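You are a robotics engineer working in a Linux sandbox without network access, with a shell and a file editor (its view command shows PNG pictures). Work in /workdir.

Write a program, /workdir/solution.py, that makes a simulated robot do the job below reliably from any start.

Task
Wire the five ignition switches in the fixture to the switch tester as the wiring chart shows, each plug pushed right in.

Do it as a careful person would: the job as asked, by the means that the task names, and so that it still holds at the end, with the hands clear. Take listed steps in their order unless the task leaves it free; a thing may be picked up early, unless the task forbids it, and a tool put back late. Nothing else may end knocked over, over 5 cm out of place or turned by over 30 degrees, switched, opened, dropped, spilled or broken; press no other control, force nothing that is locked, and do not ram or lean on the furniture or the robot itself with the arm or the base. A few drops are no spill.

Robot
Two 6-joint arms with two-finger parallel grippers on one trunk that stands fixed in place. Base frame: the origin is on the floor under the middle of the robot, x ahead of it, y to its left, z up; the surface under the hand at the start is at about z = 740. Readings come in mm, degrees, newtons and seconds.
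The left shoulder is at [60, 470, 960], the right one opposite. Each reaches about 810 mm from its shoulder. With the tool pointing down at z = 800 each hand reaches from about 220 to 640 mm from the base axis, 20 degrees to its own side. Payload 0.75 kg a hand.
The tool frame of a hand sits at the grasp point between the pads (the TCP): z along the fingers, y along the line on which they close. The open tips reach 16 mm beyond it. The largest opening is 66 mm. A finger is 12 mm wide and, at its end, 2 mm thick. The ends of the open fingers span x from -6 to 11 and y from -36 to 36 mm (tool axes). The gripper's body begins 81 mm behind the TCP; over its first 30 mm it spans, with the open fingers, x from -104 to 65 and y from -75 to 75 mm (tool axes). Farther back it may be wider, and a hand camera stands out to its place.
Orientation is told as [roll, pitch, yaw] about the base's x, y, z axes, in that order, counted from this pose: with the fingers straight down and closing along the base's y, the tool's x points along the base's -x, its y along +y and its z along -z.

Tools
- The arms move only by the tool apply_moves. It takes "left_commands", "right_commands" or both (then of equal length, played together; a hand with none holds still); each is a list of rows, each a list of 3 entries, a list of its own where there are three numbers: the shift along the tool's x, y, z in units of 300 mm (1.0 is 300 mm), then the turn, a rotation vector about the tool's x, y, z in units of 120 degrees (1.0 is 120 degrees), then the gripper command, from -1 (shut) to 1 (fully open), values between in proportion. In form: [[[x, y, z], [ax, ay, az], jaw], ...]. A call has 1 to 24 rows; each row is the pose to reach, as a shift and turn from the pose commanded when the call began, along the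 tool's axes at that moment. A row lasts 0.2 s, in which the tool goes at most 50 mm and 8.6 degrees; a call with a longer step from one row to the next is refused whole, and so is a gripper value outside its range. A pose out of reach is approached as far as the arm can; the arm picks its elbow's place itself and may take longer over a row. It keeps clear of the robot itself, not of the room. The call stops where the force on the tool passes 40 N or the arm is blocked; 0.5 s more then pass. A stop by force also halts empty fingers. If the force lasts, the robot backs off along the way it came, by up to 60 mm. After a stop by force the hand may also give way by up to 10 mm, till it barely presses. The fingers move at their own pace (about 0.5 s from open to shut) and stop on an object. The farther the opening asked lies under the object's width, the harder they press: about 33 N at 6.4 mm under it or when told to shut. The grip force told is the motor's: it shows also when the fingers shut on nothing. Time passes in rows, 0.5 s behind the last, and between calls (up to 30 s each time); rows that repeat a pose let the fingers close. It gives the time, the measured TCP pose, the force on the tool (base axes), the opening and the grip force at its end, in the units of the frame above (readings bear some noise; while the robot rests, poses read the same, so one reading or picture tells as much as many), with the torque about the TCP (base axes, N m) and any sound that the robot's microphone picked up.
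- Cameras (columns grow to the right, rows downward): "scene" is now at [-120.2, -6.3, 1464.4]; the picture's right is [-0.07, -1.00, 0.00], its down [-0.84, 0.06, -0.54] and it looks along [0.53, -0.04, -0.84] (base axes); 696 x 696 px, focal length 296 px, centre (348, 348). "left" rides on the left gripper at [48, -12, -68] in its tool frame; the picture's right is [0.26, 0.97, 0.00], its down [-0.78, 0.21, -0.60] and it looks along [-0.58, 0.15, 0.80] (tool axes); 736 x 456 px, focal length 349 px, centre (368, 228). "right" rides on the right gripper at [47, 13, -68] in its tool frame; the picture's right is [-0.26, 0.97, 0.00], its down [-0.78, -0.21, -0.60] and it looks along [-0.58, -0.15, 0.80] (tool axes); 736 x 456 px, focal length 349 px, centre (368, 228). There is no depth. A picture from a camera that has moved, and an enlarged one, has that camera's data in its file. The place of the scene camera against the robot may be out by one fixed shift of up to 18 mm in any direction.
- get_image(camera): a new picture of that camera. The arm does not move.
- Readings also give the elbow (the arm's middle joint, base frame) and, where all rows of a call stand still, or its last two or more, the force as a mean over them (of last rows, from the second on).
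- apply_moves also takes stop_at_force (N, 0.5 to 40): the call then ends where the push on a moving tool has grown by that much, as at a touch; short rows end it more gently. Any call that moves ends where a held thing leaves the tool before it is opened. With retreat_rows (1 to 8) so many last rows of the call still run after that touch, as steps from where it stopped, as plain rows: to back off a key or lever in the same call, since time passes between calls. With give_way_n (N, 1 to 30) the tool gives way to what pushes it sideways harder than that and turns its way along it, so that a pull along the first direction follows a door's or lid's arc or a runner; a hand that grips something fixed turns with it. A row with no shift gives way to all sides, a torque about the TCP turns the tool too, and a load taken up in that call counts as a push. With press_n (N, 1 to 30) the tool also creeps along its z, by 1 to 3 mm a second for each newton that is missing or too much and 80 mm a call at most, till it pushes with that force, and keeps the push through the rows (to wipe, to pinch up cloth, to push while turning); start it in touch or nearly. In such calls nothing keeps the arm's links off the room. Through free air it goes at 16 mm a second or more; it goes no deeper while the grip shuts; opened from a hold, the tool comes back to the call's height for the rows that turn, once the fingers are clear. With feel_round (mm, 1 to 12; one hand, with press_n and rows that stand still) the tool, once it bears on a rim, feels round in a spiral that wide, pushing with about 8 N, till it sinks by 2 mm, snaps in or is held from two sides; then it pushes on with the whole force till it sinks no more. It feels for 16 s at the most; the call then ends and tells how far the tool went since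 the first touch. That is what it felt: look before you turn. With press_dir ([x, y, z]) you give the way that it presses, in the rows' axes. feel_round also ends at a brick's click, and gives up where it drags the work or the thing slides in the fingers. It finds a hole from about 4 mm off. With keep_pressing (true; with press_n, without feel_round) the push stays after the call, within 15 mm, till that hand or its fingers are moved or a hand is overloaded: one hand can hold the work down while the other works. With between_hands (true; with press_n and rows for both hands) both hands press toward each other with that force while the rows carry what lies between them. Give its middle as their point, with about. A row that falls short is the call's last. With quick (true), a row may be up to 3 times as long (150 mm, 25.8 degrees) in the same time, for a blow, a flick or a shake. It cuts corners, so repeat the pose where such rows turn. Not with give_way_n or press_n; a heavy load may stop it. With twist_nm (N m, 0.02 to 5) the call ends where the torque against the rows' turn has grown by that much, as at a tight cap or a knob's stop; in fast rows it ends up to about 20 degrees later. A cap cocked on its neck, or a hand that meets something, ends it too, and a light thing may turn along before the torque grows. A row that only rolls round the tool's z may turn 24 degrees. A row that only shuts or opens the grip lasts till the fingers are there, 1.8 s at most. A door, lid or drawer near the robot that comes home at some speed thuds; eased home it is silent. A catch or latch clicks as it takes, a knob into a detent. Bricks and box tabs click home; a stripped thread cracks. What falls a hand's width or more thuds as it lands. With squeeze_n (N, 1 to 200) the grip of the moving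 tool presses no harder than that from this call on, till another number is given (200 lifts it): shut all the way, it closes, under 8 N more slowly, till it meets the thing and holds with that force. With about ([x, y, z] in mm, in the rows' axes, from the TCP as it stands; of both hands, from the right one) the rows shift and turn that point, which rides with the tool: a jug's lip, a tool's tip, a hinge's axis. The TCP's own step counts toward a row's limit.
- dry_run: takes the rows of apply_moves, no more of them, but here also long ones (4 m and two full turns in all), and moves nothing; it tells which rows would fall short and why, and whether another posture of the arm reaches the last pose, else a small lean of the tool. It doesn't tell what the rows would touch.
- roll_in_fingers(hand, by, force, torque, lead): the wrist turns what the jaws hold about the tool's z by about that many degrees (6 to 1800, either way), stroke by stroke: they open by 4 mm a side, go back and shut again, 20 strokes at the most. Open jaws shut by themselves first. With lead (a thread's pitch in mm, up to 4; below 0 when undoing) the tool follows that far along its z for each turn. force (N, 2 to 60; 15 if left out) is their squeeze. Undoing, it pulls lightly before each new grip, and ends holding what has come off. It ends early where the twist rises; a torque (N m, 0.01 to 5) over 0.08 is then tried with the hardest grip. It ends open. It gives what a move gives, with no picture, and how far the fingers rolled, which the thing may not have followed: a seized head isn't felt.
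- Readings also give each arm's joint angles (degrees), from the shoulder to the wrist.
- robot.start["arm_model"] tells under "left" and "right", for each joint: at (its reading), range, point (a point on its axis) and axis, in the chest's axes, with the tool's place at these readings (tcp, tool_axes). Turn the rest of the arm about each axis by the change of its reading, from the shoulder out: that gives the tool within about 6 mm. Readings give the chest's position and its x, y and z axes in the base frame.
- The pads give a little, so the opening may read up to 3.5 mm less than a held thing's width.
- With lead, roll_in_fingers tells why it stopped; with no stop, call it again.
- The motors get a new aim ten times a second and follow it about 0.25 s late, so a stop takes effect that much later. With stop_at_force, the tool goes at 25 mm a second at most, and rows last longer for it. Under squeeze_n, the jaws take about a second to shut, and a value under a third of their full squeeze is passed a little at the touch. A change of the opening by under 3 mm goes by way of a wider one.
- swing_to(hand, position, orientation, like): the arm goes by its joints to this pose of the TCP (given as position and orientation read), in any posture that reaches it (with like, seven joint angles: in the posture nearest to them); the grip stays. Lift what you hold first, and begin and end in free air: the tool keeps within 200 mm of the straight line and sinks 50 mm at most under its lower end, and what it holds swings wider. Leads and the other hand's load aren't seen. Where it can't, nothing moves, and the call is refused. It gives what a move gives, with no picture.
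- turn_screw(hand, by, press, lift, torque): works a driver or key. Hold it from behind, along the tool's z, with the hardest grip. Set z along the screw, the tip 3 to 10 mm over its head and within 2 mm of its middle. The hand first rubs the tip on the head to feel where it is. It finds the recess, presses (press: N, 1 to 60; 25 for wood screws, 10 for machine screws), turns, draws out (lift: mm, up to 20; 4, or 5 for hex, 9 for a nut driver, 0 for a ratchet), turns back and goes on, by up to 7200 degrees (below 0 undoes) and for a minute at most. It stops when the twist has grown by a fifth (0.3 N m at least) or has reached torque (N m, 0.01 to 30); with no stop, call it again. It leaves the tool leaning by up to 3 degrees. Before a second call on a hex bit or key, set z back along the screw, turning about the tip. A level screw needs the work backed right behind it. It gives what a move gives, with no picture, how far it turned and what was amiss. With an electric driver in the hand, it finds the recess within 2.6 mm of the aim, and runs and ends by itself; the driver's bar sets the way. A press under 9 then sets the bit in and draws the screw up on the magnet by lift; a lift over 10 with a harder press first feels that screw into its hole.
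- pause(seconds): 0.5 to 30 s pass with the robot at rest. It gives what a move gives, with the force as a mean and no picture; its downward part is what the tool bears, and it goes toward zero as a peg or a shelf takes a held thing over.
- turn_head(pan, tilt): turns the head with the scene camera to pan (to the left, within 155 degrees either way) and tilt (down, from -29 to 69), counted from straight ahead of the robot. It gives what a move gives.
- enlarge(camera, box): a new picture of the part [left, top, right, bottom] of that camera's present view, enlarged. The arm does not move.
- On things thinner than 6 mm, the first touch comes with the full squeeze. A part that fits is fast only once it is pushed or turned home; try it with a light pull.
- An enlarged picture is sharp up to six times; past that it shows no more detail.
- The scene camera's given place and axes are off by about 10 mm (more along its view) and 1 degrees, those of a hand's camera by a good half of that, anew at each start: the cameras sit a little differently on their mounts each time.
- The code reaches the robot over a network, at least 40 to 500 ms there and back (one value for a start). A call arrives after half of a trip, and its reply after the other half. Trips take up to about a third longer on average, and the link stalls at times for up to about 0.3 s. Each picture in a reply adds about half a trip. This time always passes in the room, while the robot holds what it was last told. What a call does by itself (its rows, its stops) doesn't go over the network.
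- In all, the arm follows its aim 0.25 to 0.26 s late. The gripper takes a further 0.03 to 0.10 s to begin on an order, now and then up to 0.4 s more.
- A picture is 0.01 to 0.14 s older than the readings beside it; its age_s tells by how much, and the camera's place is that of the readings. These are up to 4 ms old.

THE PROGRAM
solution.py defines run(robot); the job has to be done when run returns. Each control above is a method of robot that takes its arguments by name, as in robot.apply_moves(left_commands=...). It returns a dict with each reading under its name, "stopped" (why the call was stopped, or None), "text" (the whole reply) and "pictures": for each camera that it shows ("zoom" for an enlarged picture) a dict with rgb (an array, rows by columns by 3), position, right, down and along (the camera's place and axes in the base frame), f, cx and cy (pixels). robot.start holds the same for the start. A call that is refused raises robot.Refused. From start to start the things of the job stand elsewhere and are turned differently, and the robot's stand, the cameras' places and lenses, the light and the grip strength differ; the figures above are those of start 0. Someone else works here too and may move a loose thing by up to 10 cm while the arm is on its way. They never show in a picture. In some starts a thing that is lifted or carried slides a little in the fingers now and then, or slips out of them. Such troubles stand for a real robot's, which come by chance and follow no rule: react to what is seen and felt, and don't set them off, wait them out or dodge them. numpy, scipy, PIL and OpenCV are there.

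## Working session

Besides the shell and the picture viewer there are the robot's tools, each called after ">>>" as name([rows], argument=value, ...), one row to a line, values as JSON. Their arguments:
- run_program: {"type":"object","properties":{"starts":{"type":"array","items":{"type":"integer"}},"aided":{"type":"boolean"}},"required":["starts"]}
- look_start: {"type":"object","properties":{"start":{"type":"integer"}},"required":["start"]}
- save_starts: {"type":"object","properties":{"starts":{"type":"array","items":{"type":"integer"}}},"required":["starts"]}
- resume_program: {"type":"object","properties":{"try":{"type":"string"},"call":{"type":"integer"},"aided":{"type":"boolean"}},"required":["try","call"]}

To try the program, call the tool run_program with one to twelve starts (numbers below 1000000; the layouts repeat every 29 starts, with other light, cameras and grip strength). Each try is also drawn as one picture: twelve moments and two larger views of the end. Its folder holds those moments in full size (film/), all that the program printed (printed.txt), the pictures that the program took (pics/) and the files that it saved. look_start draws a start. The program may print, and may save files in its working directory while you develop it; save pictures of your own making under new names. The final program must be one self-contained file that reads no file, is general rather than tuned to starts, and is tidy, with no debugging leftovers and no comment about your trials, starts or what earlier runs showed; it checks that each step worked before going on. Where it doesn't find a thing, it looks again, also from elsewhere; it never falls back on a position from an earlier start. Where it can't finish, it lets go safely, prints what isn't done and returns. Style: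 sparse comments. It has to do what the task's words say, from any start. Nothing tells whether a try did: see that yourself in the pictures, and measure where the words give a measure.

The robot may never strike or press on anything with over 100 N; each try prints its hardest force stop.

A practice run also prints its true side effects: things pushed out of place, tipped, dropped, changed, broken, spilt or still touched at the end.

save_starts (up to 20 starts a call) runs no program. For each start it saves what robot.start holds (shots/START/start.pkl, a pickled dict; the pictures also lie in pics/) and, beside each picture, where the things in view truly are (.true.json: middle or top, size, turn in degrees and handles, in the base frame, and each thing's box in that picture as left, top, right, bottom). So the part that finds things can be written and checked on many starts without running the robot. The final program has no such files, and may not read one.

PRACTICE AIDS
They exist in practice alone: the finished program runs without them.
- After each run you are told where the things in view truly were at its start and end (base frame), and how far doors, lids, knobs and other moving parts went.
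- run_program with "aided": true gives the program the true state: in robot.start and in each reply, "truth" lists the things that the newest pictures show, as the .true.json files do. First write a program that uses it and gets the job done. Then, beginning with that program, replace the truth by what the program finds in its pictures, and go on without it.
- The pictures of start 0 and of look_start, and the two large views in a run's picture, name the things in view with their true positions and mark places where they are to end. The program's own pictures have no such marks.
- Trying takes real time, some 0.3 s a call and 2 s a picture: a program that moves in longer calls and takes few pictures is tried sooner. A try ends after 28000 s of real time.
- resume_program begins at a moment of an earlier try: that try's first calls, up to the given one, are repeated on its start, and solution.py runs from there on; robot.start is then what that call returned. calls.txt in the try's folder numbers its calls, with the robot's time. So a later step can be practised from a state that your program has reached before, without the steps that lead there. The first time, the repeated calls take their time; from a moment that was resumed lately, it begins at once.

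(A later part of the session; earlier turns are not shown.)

```bash
cd /workdir && cat dev/parts/a_base.py dev/parts/b_view.py dev/parts/c_plug.py
```

```text
"""Wires the five switches to the tester as the chart shows, one plug at a time."""
import heapq
import itertools
import sys  #DEBUG

import cv2
import numpy as np
from numpy.linalg import inv, norm
from scipy import ndimage
from scipy.optimize import least_squares, linear_sum_assignment
from scipy.spatial.transform import Rotation

TABLE = 740.0
OPEN = 66.0
X, Y, Z = np.eye(3)
DOWN = np.diag([-1.0, 1.0, -1.0])

# Plug frame: origin in the middle of the body, x toward the pin, z up.
BODY = np.array([13.0, 6.4, 6.4])
ROUNDING = 2.0
PIN_TIP = 23.0
LYING = TABLE + BODY[2]

# Panel frame: origin at the middle socket, x into the box, y to the left, z up.
SOCKET_Z = 780.0
SOCKETS = np.array([[0.0, y, 0.0] for y in (100, 50, 0, -50, -100)])
RING, DISC, DISC_OFFSET = 3.6, 8.97, np.array([0.26, 0.0, 1.9])

# log(red/green) and log(blue/green), relative to the bench top.
COLOURS = {"red": (1.15, 0.03), "yellow": (0.33, -1.3), "green": (-0.7, -0.42),
           "blue": (-0.35, 0.7), "white": (0.13, 0.11)}


class Trouble(Exception):
    """A step did not work out and has to be tried afresh."""


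# ---------------------------------------------------------------- geometry

def turn(degrees):
    return cv2.Rodrigues(np.radians(np.array(degrees, float)))[0]


def angles(rotation):
    return Rotation.from_matrix(rotation).as_rotvec(degrees=True)


def pose(point=(0, 0, 0), rotation=np.eye(3)):
    result = np.eye(4)
    result[:3, :3], result[:3, 3] = rotation, point
    return result


def place(frame, points):
    return np.asarray(points, float) @ frame[:3, :3].T + frame[:3, 3]


def shifted(frame, shift):
    return pose(shift) @ frame


def angle_between(first, second):
    return norm(angles(first[:3, :3].T @ second[:3, :3]))


def heading(frame):
    return np.degrees(np.arctan2(frame[1, 0], frame[0, 0]))


def unit(vectors):
    return vectors / np.maximum(norm(vectors, axis=-1, keepdims=True), 1e-9)


def ramp(value, low, high):
    return np.clip((value - low) / (high - low), 0, 1)


def grid(*axes):
    return np.stack(np.meshgrid(*axes, indexing="ij"), -1).reshape(-1, len(axes)).astype(float)


def in_fingers(points, gap, slack):
    """Tells which points of the tool frame lie in a finger: its tapered end or its round base."""
    x, up = points[..., 0], 16 - points[..., 2]
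    side = np.abs(points[..., 1]) - gap / 2
    end = ((up > -slack) & (side < 2.5 + 0.43 * np.clip(up, 0, 48) + slack)
           & (x > -1.4 - 0.36 * up - slack) & (x < 8.3 + 0.2 * up + slack))
    base = (np.hypot(x - 17, np.minimum(up - 62, 0)) < 8 + slack) & (side < 24 + slack)
    return (end | base) & (side > 0.1 * np.clip(up, 0, 50))


# ---------------------------------------------------------------- pictures

def camera_pose(picture):
    axes = np.array([picture[key] for key in ("right", "down", "along")]).T
    return pose(picture["position"], Rotation.from_matrix(axes).as_matrix())


def log_chroma(rgb):
    logs = np.log(cv2.GaussianBlur(rgb, (0, 0), 0.8) + 4)
    return logs[..., [0, 2]] - logs[..., [1]]


def bench_tint(picture):
    """The colour of the green bench top in a picture, which serves as white balance."""
    view = View(picture, camera_pose(picture), None)
    points = grid(np.arange(240, 640, 4), np.arange(-380, 381, 4), [TABLE])
    columns, rows = view.project(points[view.sees(points)]).astype(int).T
    chroma = log_chroma(view.rgb)[rows, columns][view.rgb[rows, columns, 1] > 70]
    return np.median(chroma[(chroma.sum(1) < -0.12) & (np.abs(chroma).max(1) < 0.3)], 0)


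class View:
    """A picture with its camera's pose: in the room, or in the tool frame for a hand camera."""

    def __init__(self, picture, camera, tint, gap=None):
        self.rgb = picture["rgb"].astype(np.float32)
        self.grey = self.rgb.mean(2)
        self.f, self.centre = picture["f"], np.array([picture["cx"], picture["cy"]])
        self.camera, self.tint, self.gap = camera, tint, gap
        self.held = None
        self.maps = {}

    @property
    def eye(self):
        return self.camera[:3, 3]

    def project(self, points):
        local = (np.asarray(points, float) - self.eye) @ self.camera[:3, :3]
        return self.centre + self.f * local[..., :2] / np.maximum(local[..., 2:], 1.0)

    def on_level(self, pixels, height):
        flat = (np.asarray(pixels, float) - self.centre) / self.f
        rays = np.concatenate([flat, np.ones_like(flat[..., :1])], -1) @ self.camera[:3, :3].T
        return self.eye + rays * (height - self.eye[2]) / rays[..., 2:]

    def scale(self, point):
        """Pixels per mm at a point."""
        return self.f / max((point - self.eye) @ self.camera[:3, 2], 1.0)

    def sees(self, points, slack=1.0):
        pixels = self.project(points)
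        seen = np.all((pixels > 3) & (pixels < np.array(self.grey.shape[::-1]) - 3), -1)
        if self.gap is not None:
            rays = points - self.eye
            reach = np.minimum(norm(rays, axis=-1, keepdims=True) - 1.5, 125)
            rays = unit(rays) * reach
            for part in np.linspace(0.15, 1, 44):
                seen &= ~in_fingers(self.eye + rays * part, self.gap, slack)
                if self.held is not None and part > 0.4:
                    seen &= ~in_plug(place(inv(self.held), self.eye + rays * part), slack)
        return seen

    def likeness(self, colour):
        """For each pixel, from 0 to 1, how much it looks like a lead of that colour."""
        if colour not in self.maps:
            chroma = log_chroma(self.rgb) - self.tint.astype(np.float32)
            wanted = np.array(COLOURS[colour], np.float32)
            if colour == "white":
                like = ramp(norm(chroma - wanted, axis=2), 0.12, 0.05) * ramp(self.grey, 50, 75)
            else:
                along = chroma @ unit(wanted)
                across = np.abs(chroma @ unit(wanted[::-1] * np.float32([1, -1])))
                like = (ramp(along / norm(wanted), 0.3, 0.55) * ramp(across - 0.3 * along, 0.1, 0)
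                        * ramp(self.rgb.max(2), 15, 30))
            self.maps[colour] = like.astype(np.float32)
        return self.maps[colour]

    def clutter(self, colour):
        """The same for the coloured leads other than that one."""
        return np.max([self.likeness(other) for other in COLOURS if other not in (colour, "white")], 0)


def sample(image, pixels, order=1):
    where = [pixels[..., 1] - 0.5, pixels[..., 0] - 0.5]
    return ndimage.map_coordinates(image, where, order=order, mode="nearest")


def peaks(response, offsets):
    """The place and the height of each row's peak; a peak at a row's end has no height."""
    rows = np.arange(len(response))
    best = response.argmax(1)
    inner = np.clip(best, 1, response.shape[1] - 2)
    a, b, c = (response[rows, inner + k] for k in (-1, 0, 1))
    fraction = np.clip(0.5 * (a - c) / np.minimum(a - 2 * b + c, -1e-9), -0.5, 0.5)
    return offsets[inner] + fraction * (offsets[1] - offsets[0]), np.where(best == inner, b, 0.0)


def fit_edges(view, start, prior, spread, measure, widths, pivot=np.zeros(3)):
    """Moves a model till its edges lie on those of the picture.

    measure(pose, width) gives model points, the edge pixels found for them, their normals and
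    their tolerances in pixels. Returns the pose and which of the last points agree with it.
    """
    def posed(x):
        return prior @ pose(pivot + x[:3], turn(x[3:])) @ pose(-pivot)

    offset = pose(-pivot) @ inv(prior) @ start @ pose(pivot)
    x = np.r_[offset[:3, 3], angles(offset[:3, :3])]
    stiffness = 1 / np.square(np.asarray(spread, float))
    for width in widths:
        points, pixels, normals, tolerance = measure(posed(x), width)

        def misfit(x):
            return ((view.project(place(posed(x), points)) - pixels) * normals).sum(1) / tolerance

        for _ in range(6):
            error = misfit(x)
            slope = np.array([(misfit(x + step) - error) / 0.01 for step in np.eye(6) * 0.01]).T
            weighted = slope.T / (1 + (error / max(1.0, 2.5 * width)) ** 2)
            x = x - np.linalg.solve(weighted @ slope + np.diag(stiffness), weighted @ error + stiffness * x)
    return posed(x), points[np.abs(misfit(x)) < 2]


def image_normals(view, points, along, outward):
    """Unit normals, in the picture, of edges that run along given ways through given points."""
    pixels = view.project(points)
    normals = unit(view.project(points + 0.01 * along) - pixels)[:, ::-1] * [1, -1]
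    side = ((view.project(points + 0.01 * outward) - pixels) * normals).sum(1)
    return pixels, normals * np.sign(side)[:, None]


def find_fingers(view):
    """Where the open fingers seem to be in the tool frame, and the share of the worse one's outline found."""
    points, along, outward = [], [], []
    for side in (-1, 1):
        front, back = (np.array([x, side * (OPEN / 2 - 0.1), 15.85]) for x in (-1.38, 8.34))
        for start, run in ((front, [-10.8, side * 3.0, -30]), (front, back - front),
                           (back + side * 2.47 * Y, [3.6, side * 7.74, -18])):
            for part in np.linspace(0.12, 0.88, 12):
                points.append(start + part * np.array(run))
                along.append(run)
                outward.append(points[-1] - [3, side * (OPEN / 2 + 1.5), 6])
    points, along, outward = map(np.array, (points, along, outward))
    bright = cv2.GaussianBlur(view.rgb.max(2), (0, 0), 0.6) + 30

    steps = np.arange(-15, 15.1)
    shifts = grid(steps, steps, 2 * steps) @ view.camera[:3, :3].T
    normals = 3 * image_normals(view, points, along, outward)[1]
    pixels = view.project(points + shifts[:, None])
    soft = np.log(cv2.GaussianBlur(bright, (0, 0), 1.5))
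    contrast = np.minimum(sample(soft, pixels + normals, 0) - sample(soft, pixels - normals, 0), 0.6)

    def measure(frame, width):
        pixels, normals = image_normals(view, place(frame, points), along, outward)
        offsets = np.linspace(-1, 1, 49) * (width * 4 + 2)
        profile = sample(bright, pixels[:, None] + offsets[:, None] * normals[:, None])
        step = offsets[1] - offsets[0]
        found, height = peaks(ndimage.gaussian_filter1d(profile, 0.8 / step, order=1, mode="nearest"), offsets)
        good = height / step > 4
        return points[good], (pixels + found[:, None] * normals)[good], normals[good], 0.4

    frame, agree = fit_edges(view, pose(shifts[contrast.mean(1).argmax()]), np.eye(4), [5] * 3 + [0.3] * 3,
                             measure, (2, 1, 0.4), view.eye)
    return frame, 2 * min((agree[:, 1] > 0).sum(), (agree[:, 1] < 0).sum()) / len(points)


# ---------------------------------------------------------------- plugs

CELL = 1.5
CELLS = grid(np.arange(170, 680, CELL), np.arange(-660, 660, CELL), [LYING]).reshape(340, 880, 3)
ABOUT_TURN = pose(rotation=turn(180 * Z))
CORNERS = grid((-1, 1), (-1, 1), (-1, 1)) * (BODY - ROUNDING)


def sleeve_radius(x):
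    return np.interp(x, (-23.01, -23, -13), (2.35, 2.65, 3.9))


def in_plug(points, slack):
    x, radial = points[..., 0], norm(points[..., 1:], axis=-1)
    body = norm((np.abs(points) - BODY + ROUNDING).clip(0), axis=-1) < ROUNDING + slack
    return (body | ((x < 0) & (x > -45) & (radial < sleeve_radius(x) + slack))
            | ((x > 0) & (x < PIN_TIP + slack) & (radial < 2.9 + slack)))


def spread_out(count):
    return (np.arange(round(count)) + 0.5) / max(round(count), 1)


def plug_outline(eye, spacing):
    """Points, tangents and outward normals of a plug's coloured outline, seen from eye (plug frame)."""
    ahead = unit(-eye)
    right = unit(np.cross(ahead, [0.3, 0.9, 0.1]))
    rays = CORNERS - eye
    flat = np.c_[rays @ right, rays @ np.cross(ahead, right)] / (rays @ ahead)[:, None]
    hull = cv2.convexHull(flat.astype(np.float32) * 1000, returnPoints=False).ravel()
    starts, ends = CORNERS[hull], CORNERS[np.roll(hull, 1)]
    normals = unit(np.cross(starts - eye, ends - eye))
    normals *= np.sign((normals * starts).sum(1, keepdims=True))
    points, along, outward = [], [], []
    for a, b, normal, following in zip(starts, ends, normals, np.roll(normals, 1, 0)):
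        for part in spread_out(norm(np.cross(b - a, ahead)) / spacing):
            points.append(a + part * (b - a) + ROUNDING * normal)
            along.append(unit(b - a))
            outward.append(normal)
        for part in spread_out(ROUNDING * norm(following - normal) / spacing):
            outward.append(unit(normal + part * (following - normal)))
            points.append(b + ROUNDING * outward[-1])
            along.append(np.cross(outward[-1], ahead))
    for side in (-1, 1):
        normal = side * unit(np.cross(X, eye))
        for x in np.arange(-21.5, -13.5, spacing):
            points.append(x * X + sleeve_radius(x) * normal)
            along.append(unit(X + 0.125 * normal))
            outward.append(normal)
    points, along, outward = map(np.array, (points, along, outward))
    beside = points + 1.0 * outward
    rays = beside[:, None] + np.arange(-30, 30.0)[:, None] * unit(beside - eye)[:, None]
    rays[..., 0] = np.where(rays[..., 0] > BODY[0] + 1, 99, rays[..., 0])
    free = ~in_plug(rays, 0.0).any(1)
    return points[free], along[free], outward[free]


def search_plug(view, colour, frames, shifts):
    """The best of the given poses and shifts for a plug of that colour, and its score."""
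    like = view.likeness(colour)
    covered = np.maximum(like, 0.5 * view.clutter(colour))
    best = (-1.0, frames[0])
    for frame in frames:
        edge, _, outward = plug_outline(place(inv(frame), view.eye), 2.0)
        tail = grid(np.arange(-29, -13, 3), [0], [0])
        inside = place(frame, np.r_[edge - 1.8 * outward, grid((-8, 0, 8), (-3, 3), [0]), tail, tail])
        outside = place(frame, np.r_[edge + 2.0 * outward])
        if view.gap is not None and len(shifts) < 400:
            inside, outside = (p[view.sees(p)] for p in (inside, outside))
        if min(len(inside), len(outside)) < 8:
            continue
        score = (sample(covered, view.project(inside + shifts[:, None]), 0).mean(1)
                 - sample(like, view.project(outside + shifts[:, None]), 0).mean(1))
        if score.max() > best[0]:
            best = (score.max(), shifted(frame, shifts[score.argmax()]))
    return best


def fit_plug(view, colour, start, prior, spread, widths=(2.0, 1.2, 0.7, 0.4), pivot=np.zeros(3)):
    """The plug's pose from its outline, and how many mm of that outline were found."""
    like, clutter = view.likeness(colour), view.clutter(colour)
    logs = np.log(view.rgb + 25)
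    scale = view.scale(start[:3, 3])
    spacing = 0.5

    def measure(frame, width):
        points, along, outward = plug_outline(place(inv(frame), view.eye), spacing)
        seen = view.sees(place(frame, points), 0.8)
        points, along, outward = points[seen], along[seen], outward[seen]
        pixels, normals = image_normals(view, place(frame, points), along @ frame[:3, :3].T, outward @ frame[:3, :3].T)
        offsets = np.arange(-(width * scale + 3), width * scale + 3, 0.5)
        ways = normals[:, None]
        line = pixels[:, None] + offsets[:, None] * ways
        change = norm([ndimage.gaussian_filter1d(sample(logs[..., k], line), 2, order=1, mode="nearest")
                       for k in range(3)], axis=0)
        # The sides mirror their surroundings, so the colour may begin some way inside their lower edges.
        near = max(2, 0.5 * scale)
        far = np.where((np.abs(along[:, 0]) > 0.999) & (points[:, 2] < 0), max(2, 2.5 * scale), near)
        inside = np.maximum(sample(like, line - near * ways), sample(like, line - far[:, None, None] * ways))
        inside *= 1 - sample(clutter, line - near * ways)
        outside = sample(like, line + max(2.5, 0.6 * scale) * ways)
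        found, height = peaks(change * inside * (1 - 0.8 * outside), offsets)
        good = height > 0.008
        return points[good], (pixels + found[:, None] * normals)[good], normals[good], max(0.12 * scale, 0.4)

    frame, agree = fit_edges(view, start, prior, spread, measure, widths, pivot)
    return frame, len(agree) * spacing


def covered(view, colour, plug):
    """The share of a plug's top that is hidden by other leads."""
    pixels = view.project(place(plug, grid(np.arange(-8, 9), np.arange(-3, 4), [BODY[2]])))
    return np.mean(np.max([sample(view.likeness(other), pixels) for other in COLOURS if other != colour], 0) > 0.5)


def cable_at_tail(view, colour, plug, others=0.5):
    """From 0 to 1, how plainly a cable is seen to leave a plug's sleeve. Other leads, which may hide it, count less."""
    rays = grid([1], np.linspace(-0.25, 0.25, 13), (0, 0.08, 0.16))
    fan = place(plug, np.arange(-38, -28, 3)[:, None, None] * rays)
    like = sample(np.maximum(view.likeness(colour), others * view.clutter(colour)), view.project(fan))
    return (like * view.sees(fan)).max(1).mean()


def right_way_round(view, colour, plug):
    """A pin can look like a sleeve, so the cable decides which end is which."""
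    turned = plug @ ABOUT_TURN
    if cable_at_tail(view, colour, turned, 0) > cable_at_tail(view, colour, plug) + 0.3:
        note('  FLIP', colour, plug[:3, 3])
        return turned
    return plug


def plugs_on_bench(view, colour, like):
    """All that looks like a lying plug in a view of the room, as (score, pose). The map is over CELLS."""
    thick = ndimage.gaussian_filter(like, 3.5)
    blobs = (thick == ndimage.maximum_filter(thick, 11)) & (thick > 0.4) & (ndimage.uniform_filter(like, 31) < 0.6)
    shifts = grid(np.arange(-9, 9.1, 1.5), np.arange(-9, 9.1, 1.5), [0])
    found = []
    for centre in CELLS[blobs][np.argsort(-thick[blobs])[:10]]:
        score, frame = search_plug(view, colour, [pose(centre, turn(a * Z)) for a in range(0, 360, 20)], shifts)
        frames = [frame @ pose(rotation=turn(a * Z) @ turn(roll * X)) for a in range(-12, 13, 4) for roll in (0, 45)]
        score, frame = search_plug(view, colour, frames, shifts / 4)
        found.append((score, right_way_round(view, colour, pose(frame[:3, 3], turn(heading(frame) * Z)))))
    return found
```

```bash
cd /workdir && cat dev/parts/d_panel.py dev/parts/e_arm.py
```

```text
# ---------------------------------------------------------------- panels and chart

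def face_points(left, top, width, height, per_mm):
    """A grid over a panel's face, as seen from the front."""
    rows, columns = np.mgrid[:int(height * per_mm), :int(width * per_mm)] / per_mm
    return np.dstack([np.full_like(rows, DISC_OFFSET[0]), left - columns, top - rows])


def detail(image):
    logs = np.log(image + 20)
    return np.tanh(6 * (cv2.GaussianBlur(logs, (0, 0), 0.8) - cv2.GaussianBlur(logs, (0, 0), 2.5)))


def find_rings(view):
    """Pixels of the thin light rings on dark ground in a view of the room."""
    points = face_points(200, 130, 400, 260, 2) + view.on_level(np.array(view.grey.shape[::-1]) / 2, SOCKET_Z)
    pixels = view.project(points)
    face = np.log(sample(cv2.GaussianBlur(view.grey, (0, 0), 0.5), pixels) + 30)

    def at(radius, angle):
        shift = np.float32([[1, 0, 2 * radius * np.cos(angle)], [0, 1, 2 * radius * np.sin(angle)]])
        return cv2.warpAffine(face, shift, face.shape[::-1], borderMode=cv2.BORDER_REPLICATE)

    ridges, grounds = [], []
    for angle in np.radians(np.arange(0, 360, 30)):
        grounds.append(np.maximum(at(RING - 1.9, angle), at(RING + 1.9, angle)))
        ridges.append(np.max([at(RING + slack, angle) for slack in (-0.4, 0, 0.4)], 0) - grounds[-1])
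    score = np.sort(ridges, 0)[1:7].mean(0)
    hits = (score == ndimage.maximum_filter(score, 21)) & (score > 0.15) & (np.ptp(grounds, axis=0) < 0.45)
    return pixels[hits & view.sees(points)]


def socket_rows(spots):
    """The pose and the length of each row of five evenly spaced spots that faces the robot."""
    rows = []
    for a, b in itertools.permutations(spots, 2):
        if 185 < norm(a - b) < 220 and a[1] - b[1] > 160:
            misses = [norm(spots - (a + (b - a) * k / 4), axis=1).min() for k in (1, 2, 3)]
            frame = pose((a + b) / 2, turn(np.degrees(np.arctan2(b[0] - a[0], a[1] - b[1])) * Z))
            if sorted(misses)[1] < 4 and all(norm(frame[:3, 3] - row[:3, 3]) > 100 for row, _ in rows):
                rows.append((frame, norm(a - b)))
    return rows


class Panel:
    """The front of the fixture or the tester: five sockets, each under its label."""

    def __init__(self, frame):
        self.origin, self.moved = frame, np.eye(4)
        self.taken = {}  # for each socket with a plug in it, how far that plug is short of home
        around = np.radians(np.arange(0, 360, 10))
        self.spokes = np.c_[0 * around, np.cos(around), np.sin(around)]
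        self.label_edges = np.zeros((0, 3)), np.zeros((0, 3))
        self.labels = self.template = self.light = None

    @property
    def frame(self):
        return self.origin @ self.moved

    def seat(self, index, short=0.0, aside=0.0, up=0.0):
        """The pose of a plug that is right in a socket, or that far off it."""
        return self.frame @ pose(SOCKETS[index] + [0.5 - BODY[0] - short, aside, up])

    def learn(self, view, frame):
        """Takes the look of the face and the outlines of its labels from a clear view."""
        face = sample(view.grey, view.project(place(frame, face_points(125, 32, 250, 44, 3))))
        self.template = detail(ndimage.uniform_filter(face, 3)[::3, ::3])
        self.labels, edges, normals = [], [], []
        for socket in SOCKETS:
            points = face_points(11, 32, 22, 19.5, 5) + socket
            patch = ndimage.gaussian_filter(sample(view.grey, view.project(place(frame, points))), 1.0)
            low, high = np.percentile(patch, (4, 96))
            self.light = np.median(patch) > (low + high) / 2
            ink = (patch > (low + high) / 2) != self.light
            self.labels.append(ink)
            down, right = np.gradient(patch)
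            slope = np.hypot(down, right) + 1e-6
            rim = ink & ~ndimage.binary_erosion(ink) & view.sees(place(frame, points), 3.0)
            brighter = np.dstack([0 * slope, -right / slope, -down / slope])
            exact = points + brighter * (((low + high) / 2 - patch) / slope / 5).clip(-0.3, 0.3)[..., None]
            edges.append(exact[rim][::4])
            normals.append(brighter[rim][::4])
        self.label_edges = np.concatenate(edges), np.concatenate(normals)

    def match(self, view, frames, wide, high, blur, clear=None):
        """Slides the learnt face over the picture in each of these poses; returns the pose that matches best."""
        points = face_points(125 + wide, 32 + high, 250 + 2 * wide, 44 + 2 * high, 1)
        template = self.template.copy()
        for index in self.taken:
            template[20:, 12 + 50 * index:38 + 50 * index] = 0
        grey = cv2.GaussianBlur(view.grey, (0, 0), blur)
        best = (-np.inf, None)
        for frame in frames:
            pixels = (view.project(place(frame, points)) - 0.5).astype(np.float32)
            face = detail(cv2.remap(grey, pixels, None, cv2.INTER_LINEAR, borderMode=cv2.BORDER_REPLICATE))
            if clear is not None:
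                face *= cv2.remap(clear, pixels, None, 0)
            _, score, _, (column, row) = cv2.minMaxLoc(cv2.matchTemplate(face, template, cv2.TM_CCORR))
            if score > best[0]:
                best = (score, frame @ pose([0, wide - column, high - row]))
        return best[1]

    def search(self, view, frame, reach):
        """Looks for the face in a hand's view, up to reach from where it is expected."""
        points = place(frame, face_points(125 + reach, 32 + reach, 250 + 2 * reach, 44 + 2 * reach, 0.5))
        points = points[view.sees(points, 2.0)]
        if not len(points):
            return frame
        clear = np.zeros(view.grey.shape, np.float32)
        columns, rows = view.project(points).astype(int).T
        clear[rows, columns] = 1
        size = int(3 * view.scale(points.mean(0))) + 2
        clear = cv2.erode(cv2.dilate(clear, np.ones((size, size))), np.ones((2 * size, 2 * size)))
        centre = np.average(place(inv(frame), points), 0, norm(points - view.eye, axis=1) ** -2) * Y
        away = place(frame, centre) - view.eye
        depths, rolls, yaws = (np.arange(-count, count + 1) * step for count, step in (
            (int(min(reach / norm(away), 0.3) / 0.03), 0.03), (reach // 18, 2.5), (reach // 40, 6)))
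        frames = [shifted(frame, away * depth) @ pose(centre, turn([roll, 0, yaw])) @ pose(-centre)
                  for depth, roll, yaw in itertools.product(depths, rolls, yaws)]
        return self.match(view, frames, reach, reach, 0.1 * size, clear)

    def model(self, labels=True):
        """Points on the free sockets' rings and discs and on the labels, their normals, and which are rings."""
        free = [socket for index, socket in enumerate(SOCKETS) if index not in self.taken]
        rings = [socket + RING * self.spokes for socket in free]
        discs = [socket + DISC_OFFSET + DISC * self.spokes for socket in free]
        edges, normals = self.label_edges if labels else (np.zeros((0, 3)), np.zeros((0, 3)))
        points = np.concatenate(rings + discs + [edges])
        outward = np.concatenate([self.spokes] * (2 * len(free)) + [normals])
        return points, outward, np.arange(len(points)) < len(free) * len(self.spokes)

    def in_sight(self, view, frame):
        return view.sees(place(frame, self.model()[0]), 1.5).sum()

    def fit(self, view, start, prior, spread, pivot=np.zeros(3), labels=True):
        """The face's pose from rings, discs and labels, and the model points that were found."""
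        model, outward, is_ring = self.model(labels)

        def measure(frame, width):
            points, ways = place(frame, model), outward @ frame[:3, :3].T
            pixels, normals = image_normals(view, points, np.cross(frame[:3, 0], ways), ways)
            scale = view.f / norm(points - view.eye, axis=1).mean()
            offsets = np.arange(-(width * scale + 3), width * scale + 3, 0.4)
            profile = sample(view.grey, pixels[:, None] + offsets[:, None] * normals[:, None])
            blur = max(0.8, 0.2 * scale) / 0.4
            step = ndimage.gaussian_filter1d(profile, blur, order=1, mode="nearest") * blur
            ridge = -ndimage.gaussian_filter1d(profile, blur, order=2, mode="nearest", truncate=6) * blur ** 2
            found, height = peaks(np.where(is_ring[:, None], ridge, step), offsets)
            good = (height > 2.0) & view.sees(points, 1.5)
            return model[good], (pixels + found[:, None] * normals)[good], normals[good], max(0.15 * scale, 0.35)

        return fit_edges(view, start, prior, spread, measure, (2.0, 1.2, 0.6, 0.35), pivot)

    def follow(self, view, reach):
        """Finds the face in a view of the room, in case the box has been pushed. Tells whether it was found."""
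        start = self.frame
        if reach:
            frames = [self.frame @ pose(ahead * X, turn(yaw * Z))
                      for ahead in range(-reach, reach + 1, 20) for yaw in np.arange(-32, 32.1, 2)]
            start = self.match(view, frames, reach, 16, 0.5)
            start[:3, 3] = view.on_level(view.project(start[:3, 3]), SOCKET_Z)
        frame, agree = self.fit(view, start, start, [10, 10, 0.01, 0.01, 0.01, 2])
        note('  face', len(agree), len(self.label_edges[0]), (inv(self.origin) @ frame)[:3, 3], round(heading(inv(self.origin) @ frame), 1))
        if len(agree) < 0.7 * len(self.label_edges[0]):
            return False
        self.moved = inv(self.origin) @ frame
        return True

    def plug_depth(self, view, index, colour):
        """How far a plug of that colour is short of home in a socket; None if it isn't in it."""
        seat, pin = self.seat(index), 17 * X
        frames = [seat @ pose(pin, turn(yaw * Z) @ turn(roll * X)) @ pose(-pin)
                  for yaw in (0, -4, 4, -8, 8) for roll in range(-45, 45, 15)]
        score, start = search_plug(view, colour, frames, np.arange(-10, 1.1)[:, None] * seat[:3, 0])
        if score < 0.55:
            return None
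        fits = [fit_plug(view, colour, start, start, [3, 0.2, 0.1, 10, 3, 3], (1.0, 0.6, 0.4), pin)
                for start in [start @ pose(rotation=turn(roll * X)) for roll in (0, -30, 30)]]
        seen, found = max(fits, key=lambda fit: fit[1])
        note(f'  depth {colour} {score:.2f} {found:.0f}', place(inv(seat) @ seen, pin) - pin, Rotation.from_matrix(seat[:3, :3].T @ seen[:3, :3]).as_euler('xyz', degrees=True))
        return (pin - place(inv(seat) @ seen, pin))[0] if found > 25 else None


def glyph_shape(ink):
    rows, columns = np.nonzero(ink)
    ink = ink[rows.min():rows.max() + 1, columns.min():columns.max() + 1].astype(np.float32)
    shape = cv2.GaussianBlur(cv2.resize(ink, (20, 24), interpolation=cv2.INTER_AREA), (0, 0), 1.0).ravel()
    return unit(shape - shape.mean())


def read_chart(view, fixture, tester):
    """For each colour, its socket on the fixture and on the tester; None if the chart can't be read."""
    bars = {}
    for colour in COLOURS:
        if colour == "white":
            continue
        parts, count = ndimage.label(ndimage.binary_closing(view.likeness(colour) > 0.5, iterations=2))
        for box, index in zip(ndimage.find_objects(parts), range(1, count + 1)):
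            pixels = np.argwhere(parts[box] == index)[:, ::-1] + [box[1].start, box[0].start]
            length = np.ptp(pixels[:, 0])
            if length < 100 or not 0.02 < len(pixels) / length ** 2 < 0.1:
                continue
            line = np.polyfit(*pixels.T, 1)
            ends = np.array([[x, np.polyval(line, x)] for x in (pixels[:, 0].min(), pixels[:, 0].max())])
            if view.on_level(ends.mean(0), TABLE)[0] > tester.frame[0, 3] + 90:
                bars[colour] = ends
    if len(bars) < 4:
        return None

    # Straighten the chart: the bars become 200 px long and their rows 32 px apart.
    order = sorted(bars, key=lambda colour: bars[colour][0, 1])
    ends = np.array([bars[colour] for colour in order])
    gaps = np.diff(ends[:, :, 1].mean(1))
    rows = np.r_[0, np.cumsum(np.round(gaps / gaps.min()))].astype(int).tolist()
    goal = np.array([[[60, 64 + 32 * row], [260, 64 + 32 * row]] for row in rows], float)
    warp = cv2.findHomography(ends.reshape(-1, 2), goal.reshape(-1, 2) * 2)[0]
    chart = cv2.warpPerspective(view.grey, warp, (640, 480), borderMode=cv2.BORDER_REPLICATE)
    ink = chart < 0.6 * ndimage.maximum_filter(ndimage.uniform_filter(chart, 5), 41)
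    parts, count = ndimage.label(ink)
    glyphs = [{}, {}]
    for box, index in zip(ndimage.find_objects(parts), range(1, count + 1)):
        height, width = (side.stop - side.start for side in box)
        y, x = ((side.stop + side.start) / 4 for side in box)
        if 36 < height < 64 and 12 < width < 70 and (12 < x < 55 or 265 < x < 308):
            glyphs[int(x > 160)][int(round((y - 60) / 32))] = glyph_shape(parts[box] == index)
    lines = sorted(glyphs[0].keys() & glyphs[1].keys())
    spare = [row for row in lines if row not in rows]
    if len(lines) != 5 or len(spare) != 1:
        return None

    sockets = []
    for column, panel in zip(glyphs, (fixture, tester)):
        match = np.array([[column[row] @ glyph_shape(label) for label in panel.labels] for row in rows + spare])
        chosen = linear_sum_assignment(-match)[1]
        if match[range(5), chosen].min() < 0.5:
            return None
        sockets.append(chosen.tolist())
    return dict(zip(order + ["white"], zip(*sockets)))


# ---------------------------------------------------------------- arms

JOINTS = [0, 1, 3, 4, 5, 6]
# A joint moves only once its command is this many degrees past the middle of its dead band.
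FRICTION = np.array([0.28, 0.78, 0.3, 0.2, 0.2, 0.28])
SAG = np.array([0.0, -0.3, 0.0, 0.0, 0.0, 0.0])
STIFFNESS = np.array([1.5, 6.5, 5.5, 0.7, 1.3, 0.3])  # N m for each degree
TILT = 27.0


def tool_rotation(yaw=0.0, tilt=TILT, lean=0.0):
    """Fingers down, tilted toward the heading yaw, and leant about that heading."""
    return turn(yaw * Z) @ turn(lean * X) @ turn(-tilt * Y) @ DOWN


class Arm:
    """One arm. Its poses are true ones: the readings plus a bias for each joint and a local offset."""

    def __init__(self, robot, side):
        self.robot, self.side = robot, side
        self.sign = 1 if side == "left" else -1
        start, model = robot.start, robot.start["arm_model"][side]
        chest = pose(start["chest position"], Rotation.from_matrix(np.array(start["chest axes"]).T).as_matrix())
        self.zero, self.range = np.array(model["at"])[JOINTS], np.array(model["range"])[JOINTS]
        self.axes = unit(np.array(model["axis"])[JOINTS]) @ chest[:3, :3].T
        self.pivots = place(chest, np.array(model["point"])[JOINTS])
        self.rest = chest @ pose(model["tcp"], Rotation.from_matrix(np.array(model["tool_axes"]).T).as_matrix())
        self.bias, self.offset = np.zeros(6), np.zeros(3)
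        self.opening = OPEN
        self.sounds, self.parked = [], False
        self.best_aim = np.array([0.0, 0.5])  # aside and up from where a socket is seen
        self.take_readings(start)
        self.aim = self.joints.copy()
        self.picture = start["pictures"][side]
        self.mount = inv(self.reading) @ camera_pose(self.picture)
        self.tint = bench_tint(self.picture)

    def forward(self, joints):
        """The tool's pose, and the Jacobian (mm and degrees for each degree)."""
        frame, axes, pivots = np.eye(4), [], []
        for axis, pivot, angle in zip(self.axes, self.pivots, joints - self.zero):
            axes.append(frame[:3, :3] @ axis)
            pivots.append(place(frame, pivot))
            rotation = turn(axis * angle)
            frame = frame @ pose(pivot - rotation @ pivot, rotation)
        frame = frame @ self.rest
        return frame, np.r_[np.radians(np.cross(axes, frame[:3, 3] - np.array(pivots))).T, np.array(axes).T]

    def inverse(self, goal, joints):
        """Joint angles near the given ones for a pose; None where there are none."""
        weight = np.array([1, 1, 1, 3.0, 3, 3])
        for _ in range(40):
            frame, jacobian = self.forward(joints)
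            error = np.r_[goal[:3, 3] - frame[:3, 3], angles(goal[:3, :3] @ frame[:3, :3].T)] * weight
            if norm(error) < 0.01:
                return joints
            jacobian = jacobian * weight[:, None]
            step = np.linalg.solve(jacobian.T @ jacobian + 1e-3 * np.eye(6), jacobian.T @ error)
            joints = joints + step * min(1.0, 20 / np.abs(step).max())
        return None

    def solve(self, goal):
        """Joint angles for a true pose, with the elbow up and the wrist bent down; None if out of reach."""
        goal = shifted(goal, -self.offset)
        reach = goal[:3, 3] - 200 * goal[:3, 2] - self.pivots[1]
        waist = -self.sign * np.degrees(np.arctan2(reach[1], reach[0]))
        seed = np.array([waist, 30, 90, 0, 60, 0.0])
        seed[5] = -angles(self.forward(seed)[0][:3, :3].T @ goal[:3, :3]) @ self.rest[:3, :3].T @ -self.axes[5]
        joints = self.inverse(goal, seed)
        if joints is None:
            return None
        joints = (joints - self.bias + 140) % 360 - 140
        return joints if joints[4] > 0 else None

    def room_to_spare(self, goal):
        """Degrees between a pose and a joint limit, a straight wrist or elbow, or a roll that would wind up a lead."""
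        joints = self.solve(goal)
        if joints is None:
            return -99.0
        return min(*(joints - self.range[:, 0]), *(self.range[:, 1] - joints), joints[2] - 20, joints[4] - 14, joints[5] + 100)

    @property
    def tool(self):
        return shifted(self.forward(self.joints + self.bias)[0], self.offset)

    def locate(self, seen, known):
        """Takes note that a point seen in the tool frame lies at a known place."""
        self.offset = self.offset + known - place(self.tool, seen)

    def take_readings(self, reply):
        side = self.side
        rotation = Rotation.from_euler("xyz", reply[side + "_orientation"], degrees=True).as_matrix() @ DOWN
        self.reading = pose(reply[side + "_position"], rotation)
        rounded = np.array(reply[side + "_joint angles"])[JOINTS]
        exact = self.inverse(self.reading, rounded)
        self.joints = rounded if exact is None else exact
        self.gap = reply[side + "_finger_gap"]
        self.force = np.array(reply[side + "_contact_force"])
        self.sounds += [line for line in reply["text"].splitlines() if line.startswith("heard")]

    def heard(self, sound):
        return any(sound in line for line in self.sounds)

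    def rows(self, aims):
        back = inv(self.forward(self.aim)[0])
        steps = [back @ self.forward(aim)[0] for aim in aims]
        jaw = float(np.clip(2 * self.opening / OPEN - 1, -1, 1))
        return {self.side + "_commands": [[(step[:3, 3] / 300).tolist(), (angles(step[:3, :3]) / 120).tolist(), jaw]
                                          for step in steps]}

    def reaches(self, *goals):
        """Asks whether poses, given with a little to spare, are within reach and clear of the robot itself."""
        aims = [self.solve(shifted(goal, [-9, 0, -10])) for goal in goals]
        if any(aim is None for aim in aims):
            return False
        text = self.robot.dry_run(**self.rows(aims))["text"]
        if 'short' in text: note('  dry', text[:130])
        return "fall short" not in text

    def play(self, aims, opening=None):
        """Commands a series of joint aims. Opening is in mm; 0 grips."""
        self.opening = self.opening if opening is None else opening
        self.parked = False
        aims = np.clip(aims, self.range[:, 0] + 1, self.range[:, 1] - 1)
        frames = [self.forward(aim)[0] for aim in [self.aim, *aims]]
        steps = [inv(a) @ b for a, b in zip(frames, frames[1:])]
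        counts = [int(max(norm(step[:3, 3]) / 47, norm(angles(step[:3, :3])) / 8.2)) + 1 for step in steps]
        aims = [a + (b - a) * (k + 1) / count for a, b, count in zip([self.aim, *aims], aims, counts)
                for k in range(count)]
        for first in range(0, len(aims), 24):
            part = aims[first:first + 24]
            try:
                reply = self.robot.apply_moves(**self.rows(part))
            except self.robot.Refused as refusal:
                raise Trouble(f"a move of the {self.side} arm was refused: {refusal}")
            self.take_readings(reply)
            self.aim = part[-1]
            if reply["stopped"] or "out of reach" in reply["text"]:
                self.aim = self.joints.copy()
                raise Trouble(f"the {self.side} arm was stopped: {reply['stopped'] or 'out of reach'}")

    def path(self, start, goal, pace):
        """Joint angles that take the TCP straight from one set of them to another."""
        first, last = self.forward(start)[0], self.forward(goal)[0]
        count = int(np.ceil(max(norm(last[:3, 3] - first[:3, 3]) / pace, 0.01,
                                angle_between(first, last) / 7.5, abs(goal[5] - start[5]) / 9)))
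        path = []
        for part in np.arange(1, count + 1) / count:
            blend = start + part * (goal - start)
            wanted = pose(first[:3, 3] + part * (last[:3, 3] - first[:3, 3]), self.forward(blend)[0][:3, :3])
            joints = self.inverse(wanted, blend)
            path.append(blend if joints is None or np.abs(joints - blend).max() > 25 else joints)
        return path

    def move(self, *goals, opening=None, pace=35.0, hold=1, free=True):
        """Goes through poses, leading each joint by what its friction will hold back.

        Where the move ends in free air, the joints' lag also shows how the command has drifted.
        """
        path = [self.joints]
        for goal in goals:
            joints = self.solve(goal)
            if joints is None:
                raise Trouble(f"the {self.side} arm can't reach that far")
            path += self.path(path[-1], joints, pace)
        at, lead, aims = self.joints, self.aim - self.joints - SAG, []
        for joints in path[1:]:
            goes = np.abs(joints - at) > 0.07
            lead = np.where(goes, np.sign(joints - at) * FRICTION, lead)
            at = np.where(goes, joints, at)
            aims.append(joints + SAG + lead)
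        self.play(aims + aims[-1:] * hold, opening)
        if free:
            lag = self.aim - self.joints - SAG
            slid = np.ptp(path, axis=0) > 0.4
            self.aim = self.aim + 0.5 * (np.where(slid, lead, lag.clip(-FRICTION, FRICTION)) - lag)

    def press(self, goal, force):
        """Bears with a force on what is at a pose, by winding each soft joint up for its share."""
        joints = self.solve(goal)
        if joints is None:
            raise Trouble(f"the {self.side} arm can't reach that far")
        jacobian = self.forward(joints)[1]
        lead = np.sign(np.linalg.solve(jacobian, np.r_[force, 0, 0, 0])) * FRICTION
        aim = joints + SAG + lead + np.degrees(force @ jacobian[:3]) / 1000 / STIFFNESS
        self.play([self.aim + part * (aim - self.aim) for part in (0.33, 0.67, 1, 1)])

    def relax(self):
        """Takes the push off whatever the hand bears on."""
        aim = self.joints + SAG + 0.5 * (self.aim - self.joints - SAG).clip(-FRICTION, FRICTION)
        self.play([(self.aim + aim) / 2, aim, aim])

    def set_opening(self, opening):
        self.play([self.aim] * 3, opening)

    def look(self, around=None, half_height=0):
        """A picture from the hand; enlarged round a point of the tool frame if one is given."""
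        if around is None:
            picture = self.robot.get_image(camera=self.side)["pictures"][self.side]
        else:
            whole = self.picture
            size = np.array(whole["rgb"].shape[1::-1])
            local = place(inv(self.mount), around)
            half = size / size[1] * half_height
            middle = np.clip([whole["cx"], whole["cy"]] + whole["f"] * local[:2] / local[2], half, size - half)
            box = np.r_[middle - half, middle + half].round().astype(int).tolist()
            picture = self.robot.enlarge(camera=self.side, box=box)["pictures"]["zoom"]
        return View(picture, self.mount, self.tint, self.gap)

    def calibrate(self):
        """Finds how the camera sits on its mount from where the open fingers show, and parks the arm."""
        fits = [find_fingers(View(self.picture, self.mount, self.tint))]
        for x, y in ((300, 150), (300, 300), (360, 220)):
            if fits[-1][1] < 0.8:
                self.move(pose([x, y * self.sign, 900], tool_rotation(0, -10)), opening=OPEN)
                fits.append(find_fingers(self.look()))
        fingers, share = max(fits, key=lambda fit: fit[1])
        note('fingers', [round(fit[1], 2) for fit in fits], (inv(fingers) @ self.mount)[:3, 3])
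        if share < 0.5:
            raise Trouble(f"the {self.side} camera does not show the fingers")
        self.mount = inv(fingers) @ self.mount
        self.park()

    def park(self):
        self.move(pose([325, 430 * self.sign, 1000], tool_rotation(0, 10)), pace=45, hold=0)
        self.parked = True
```

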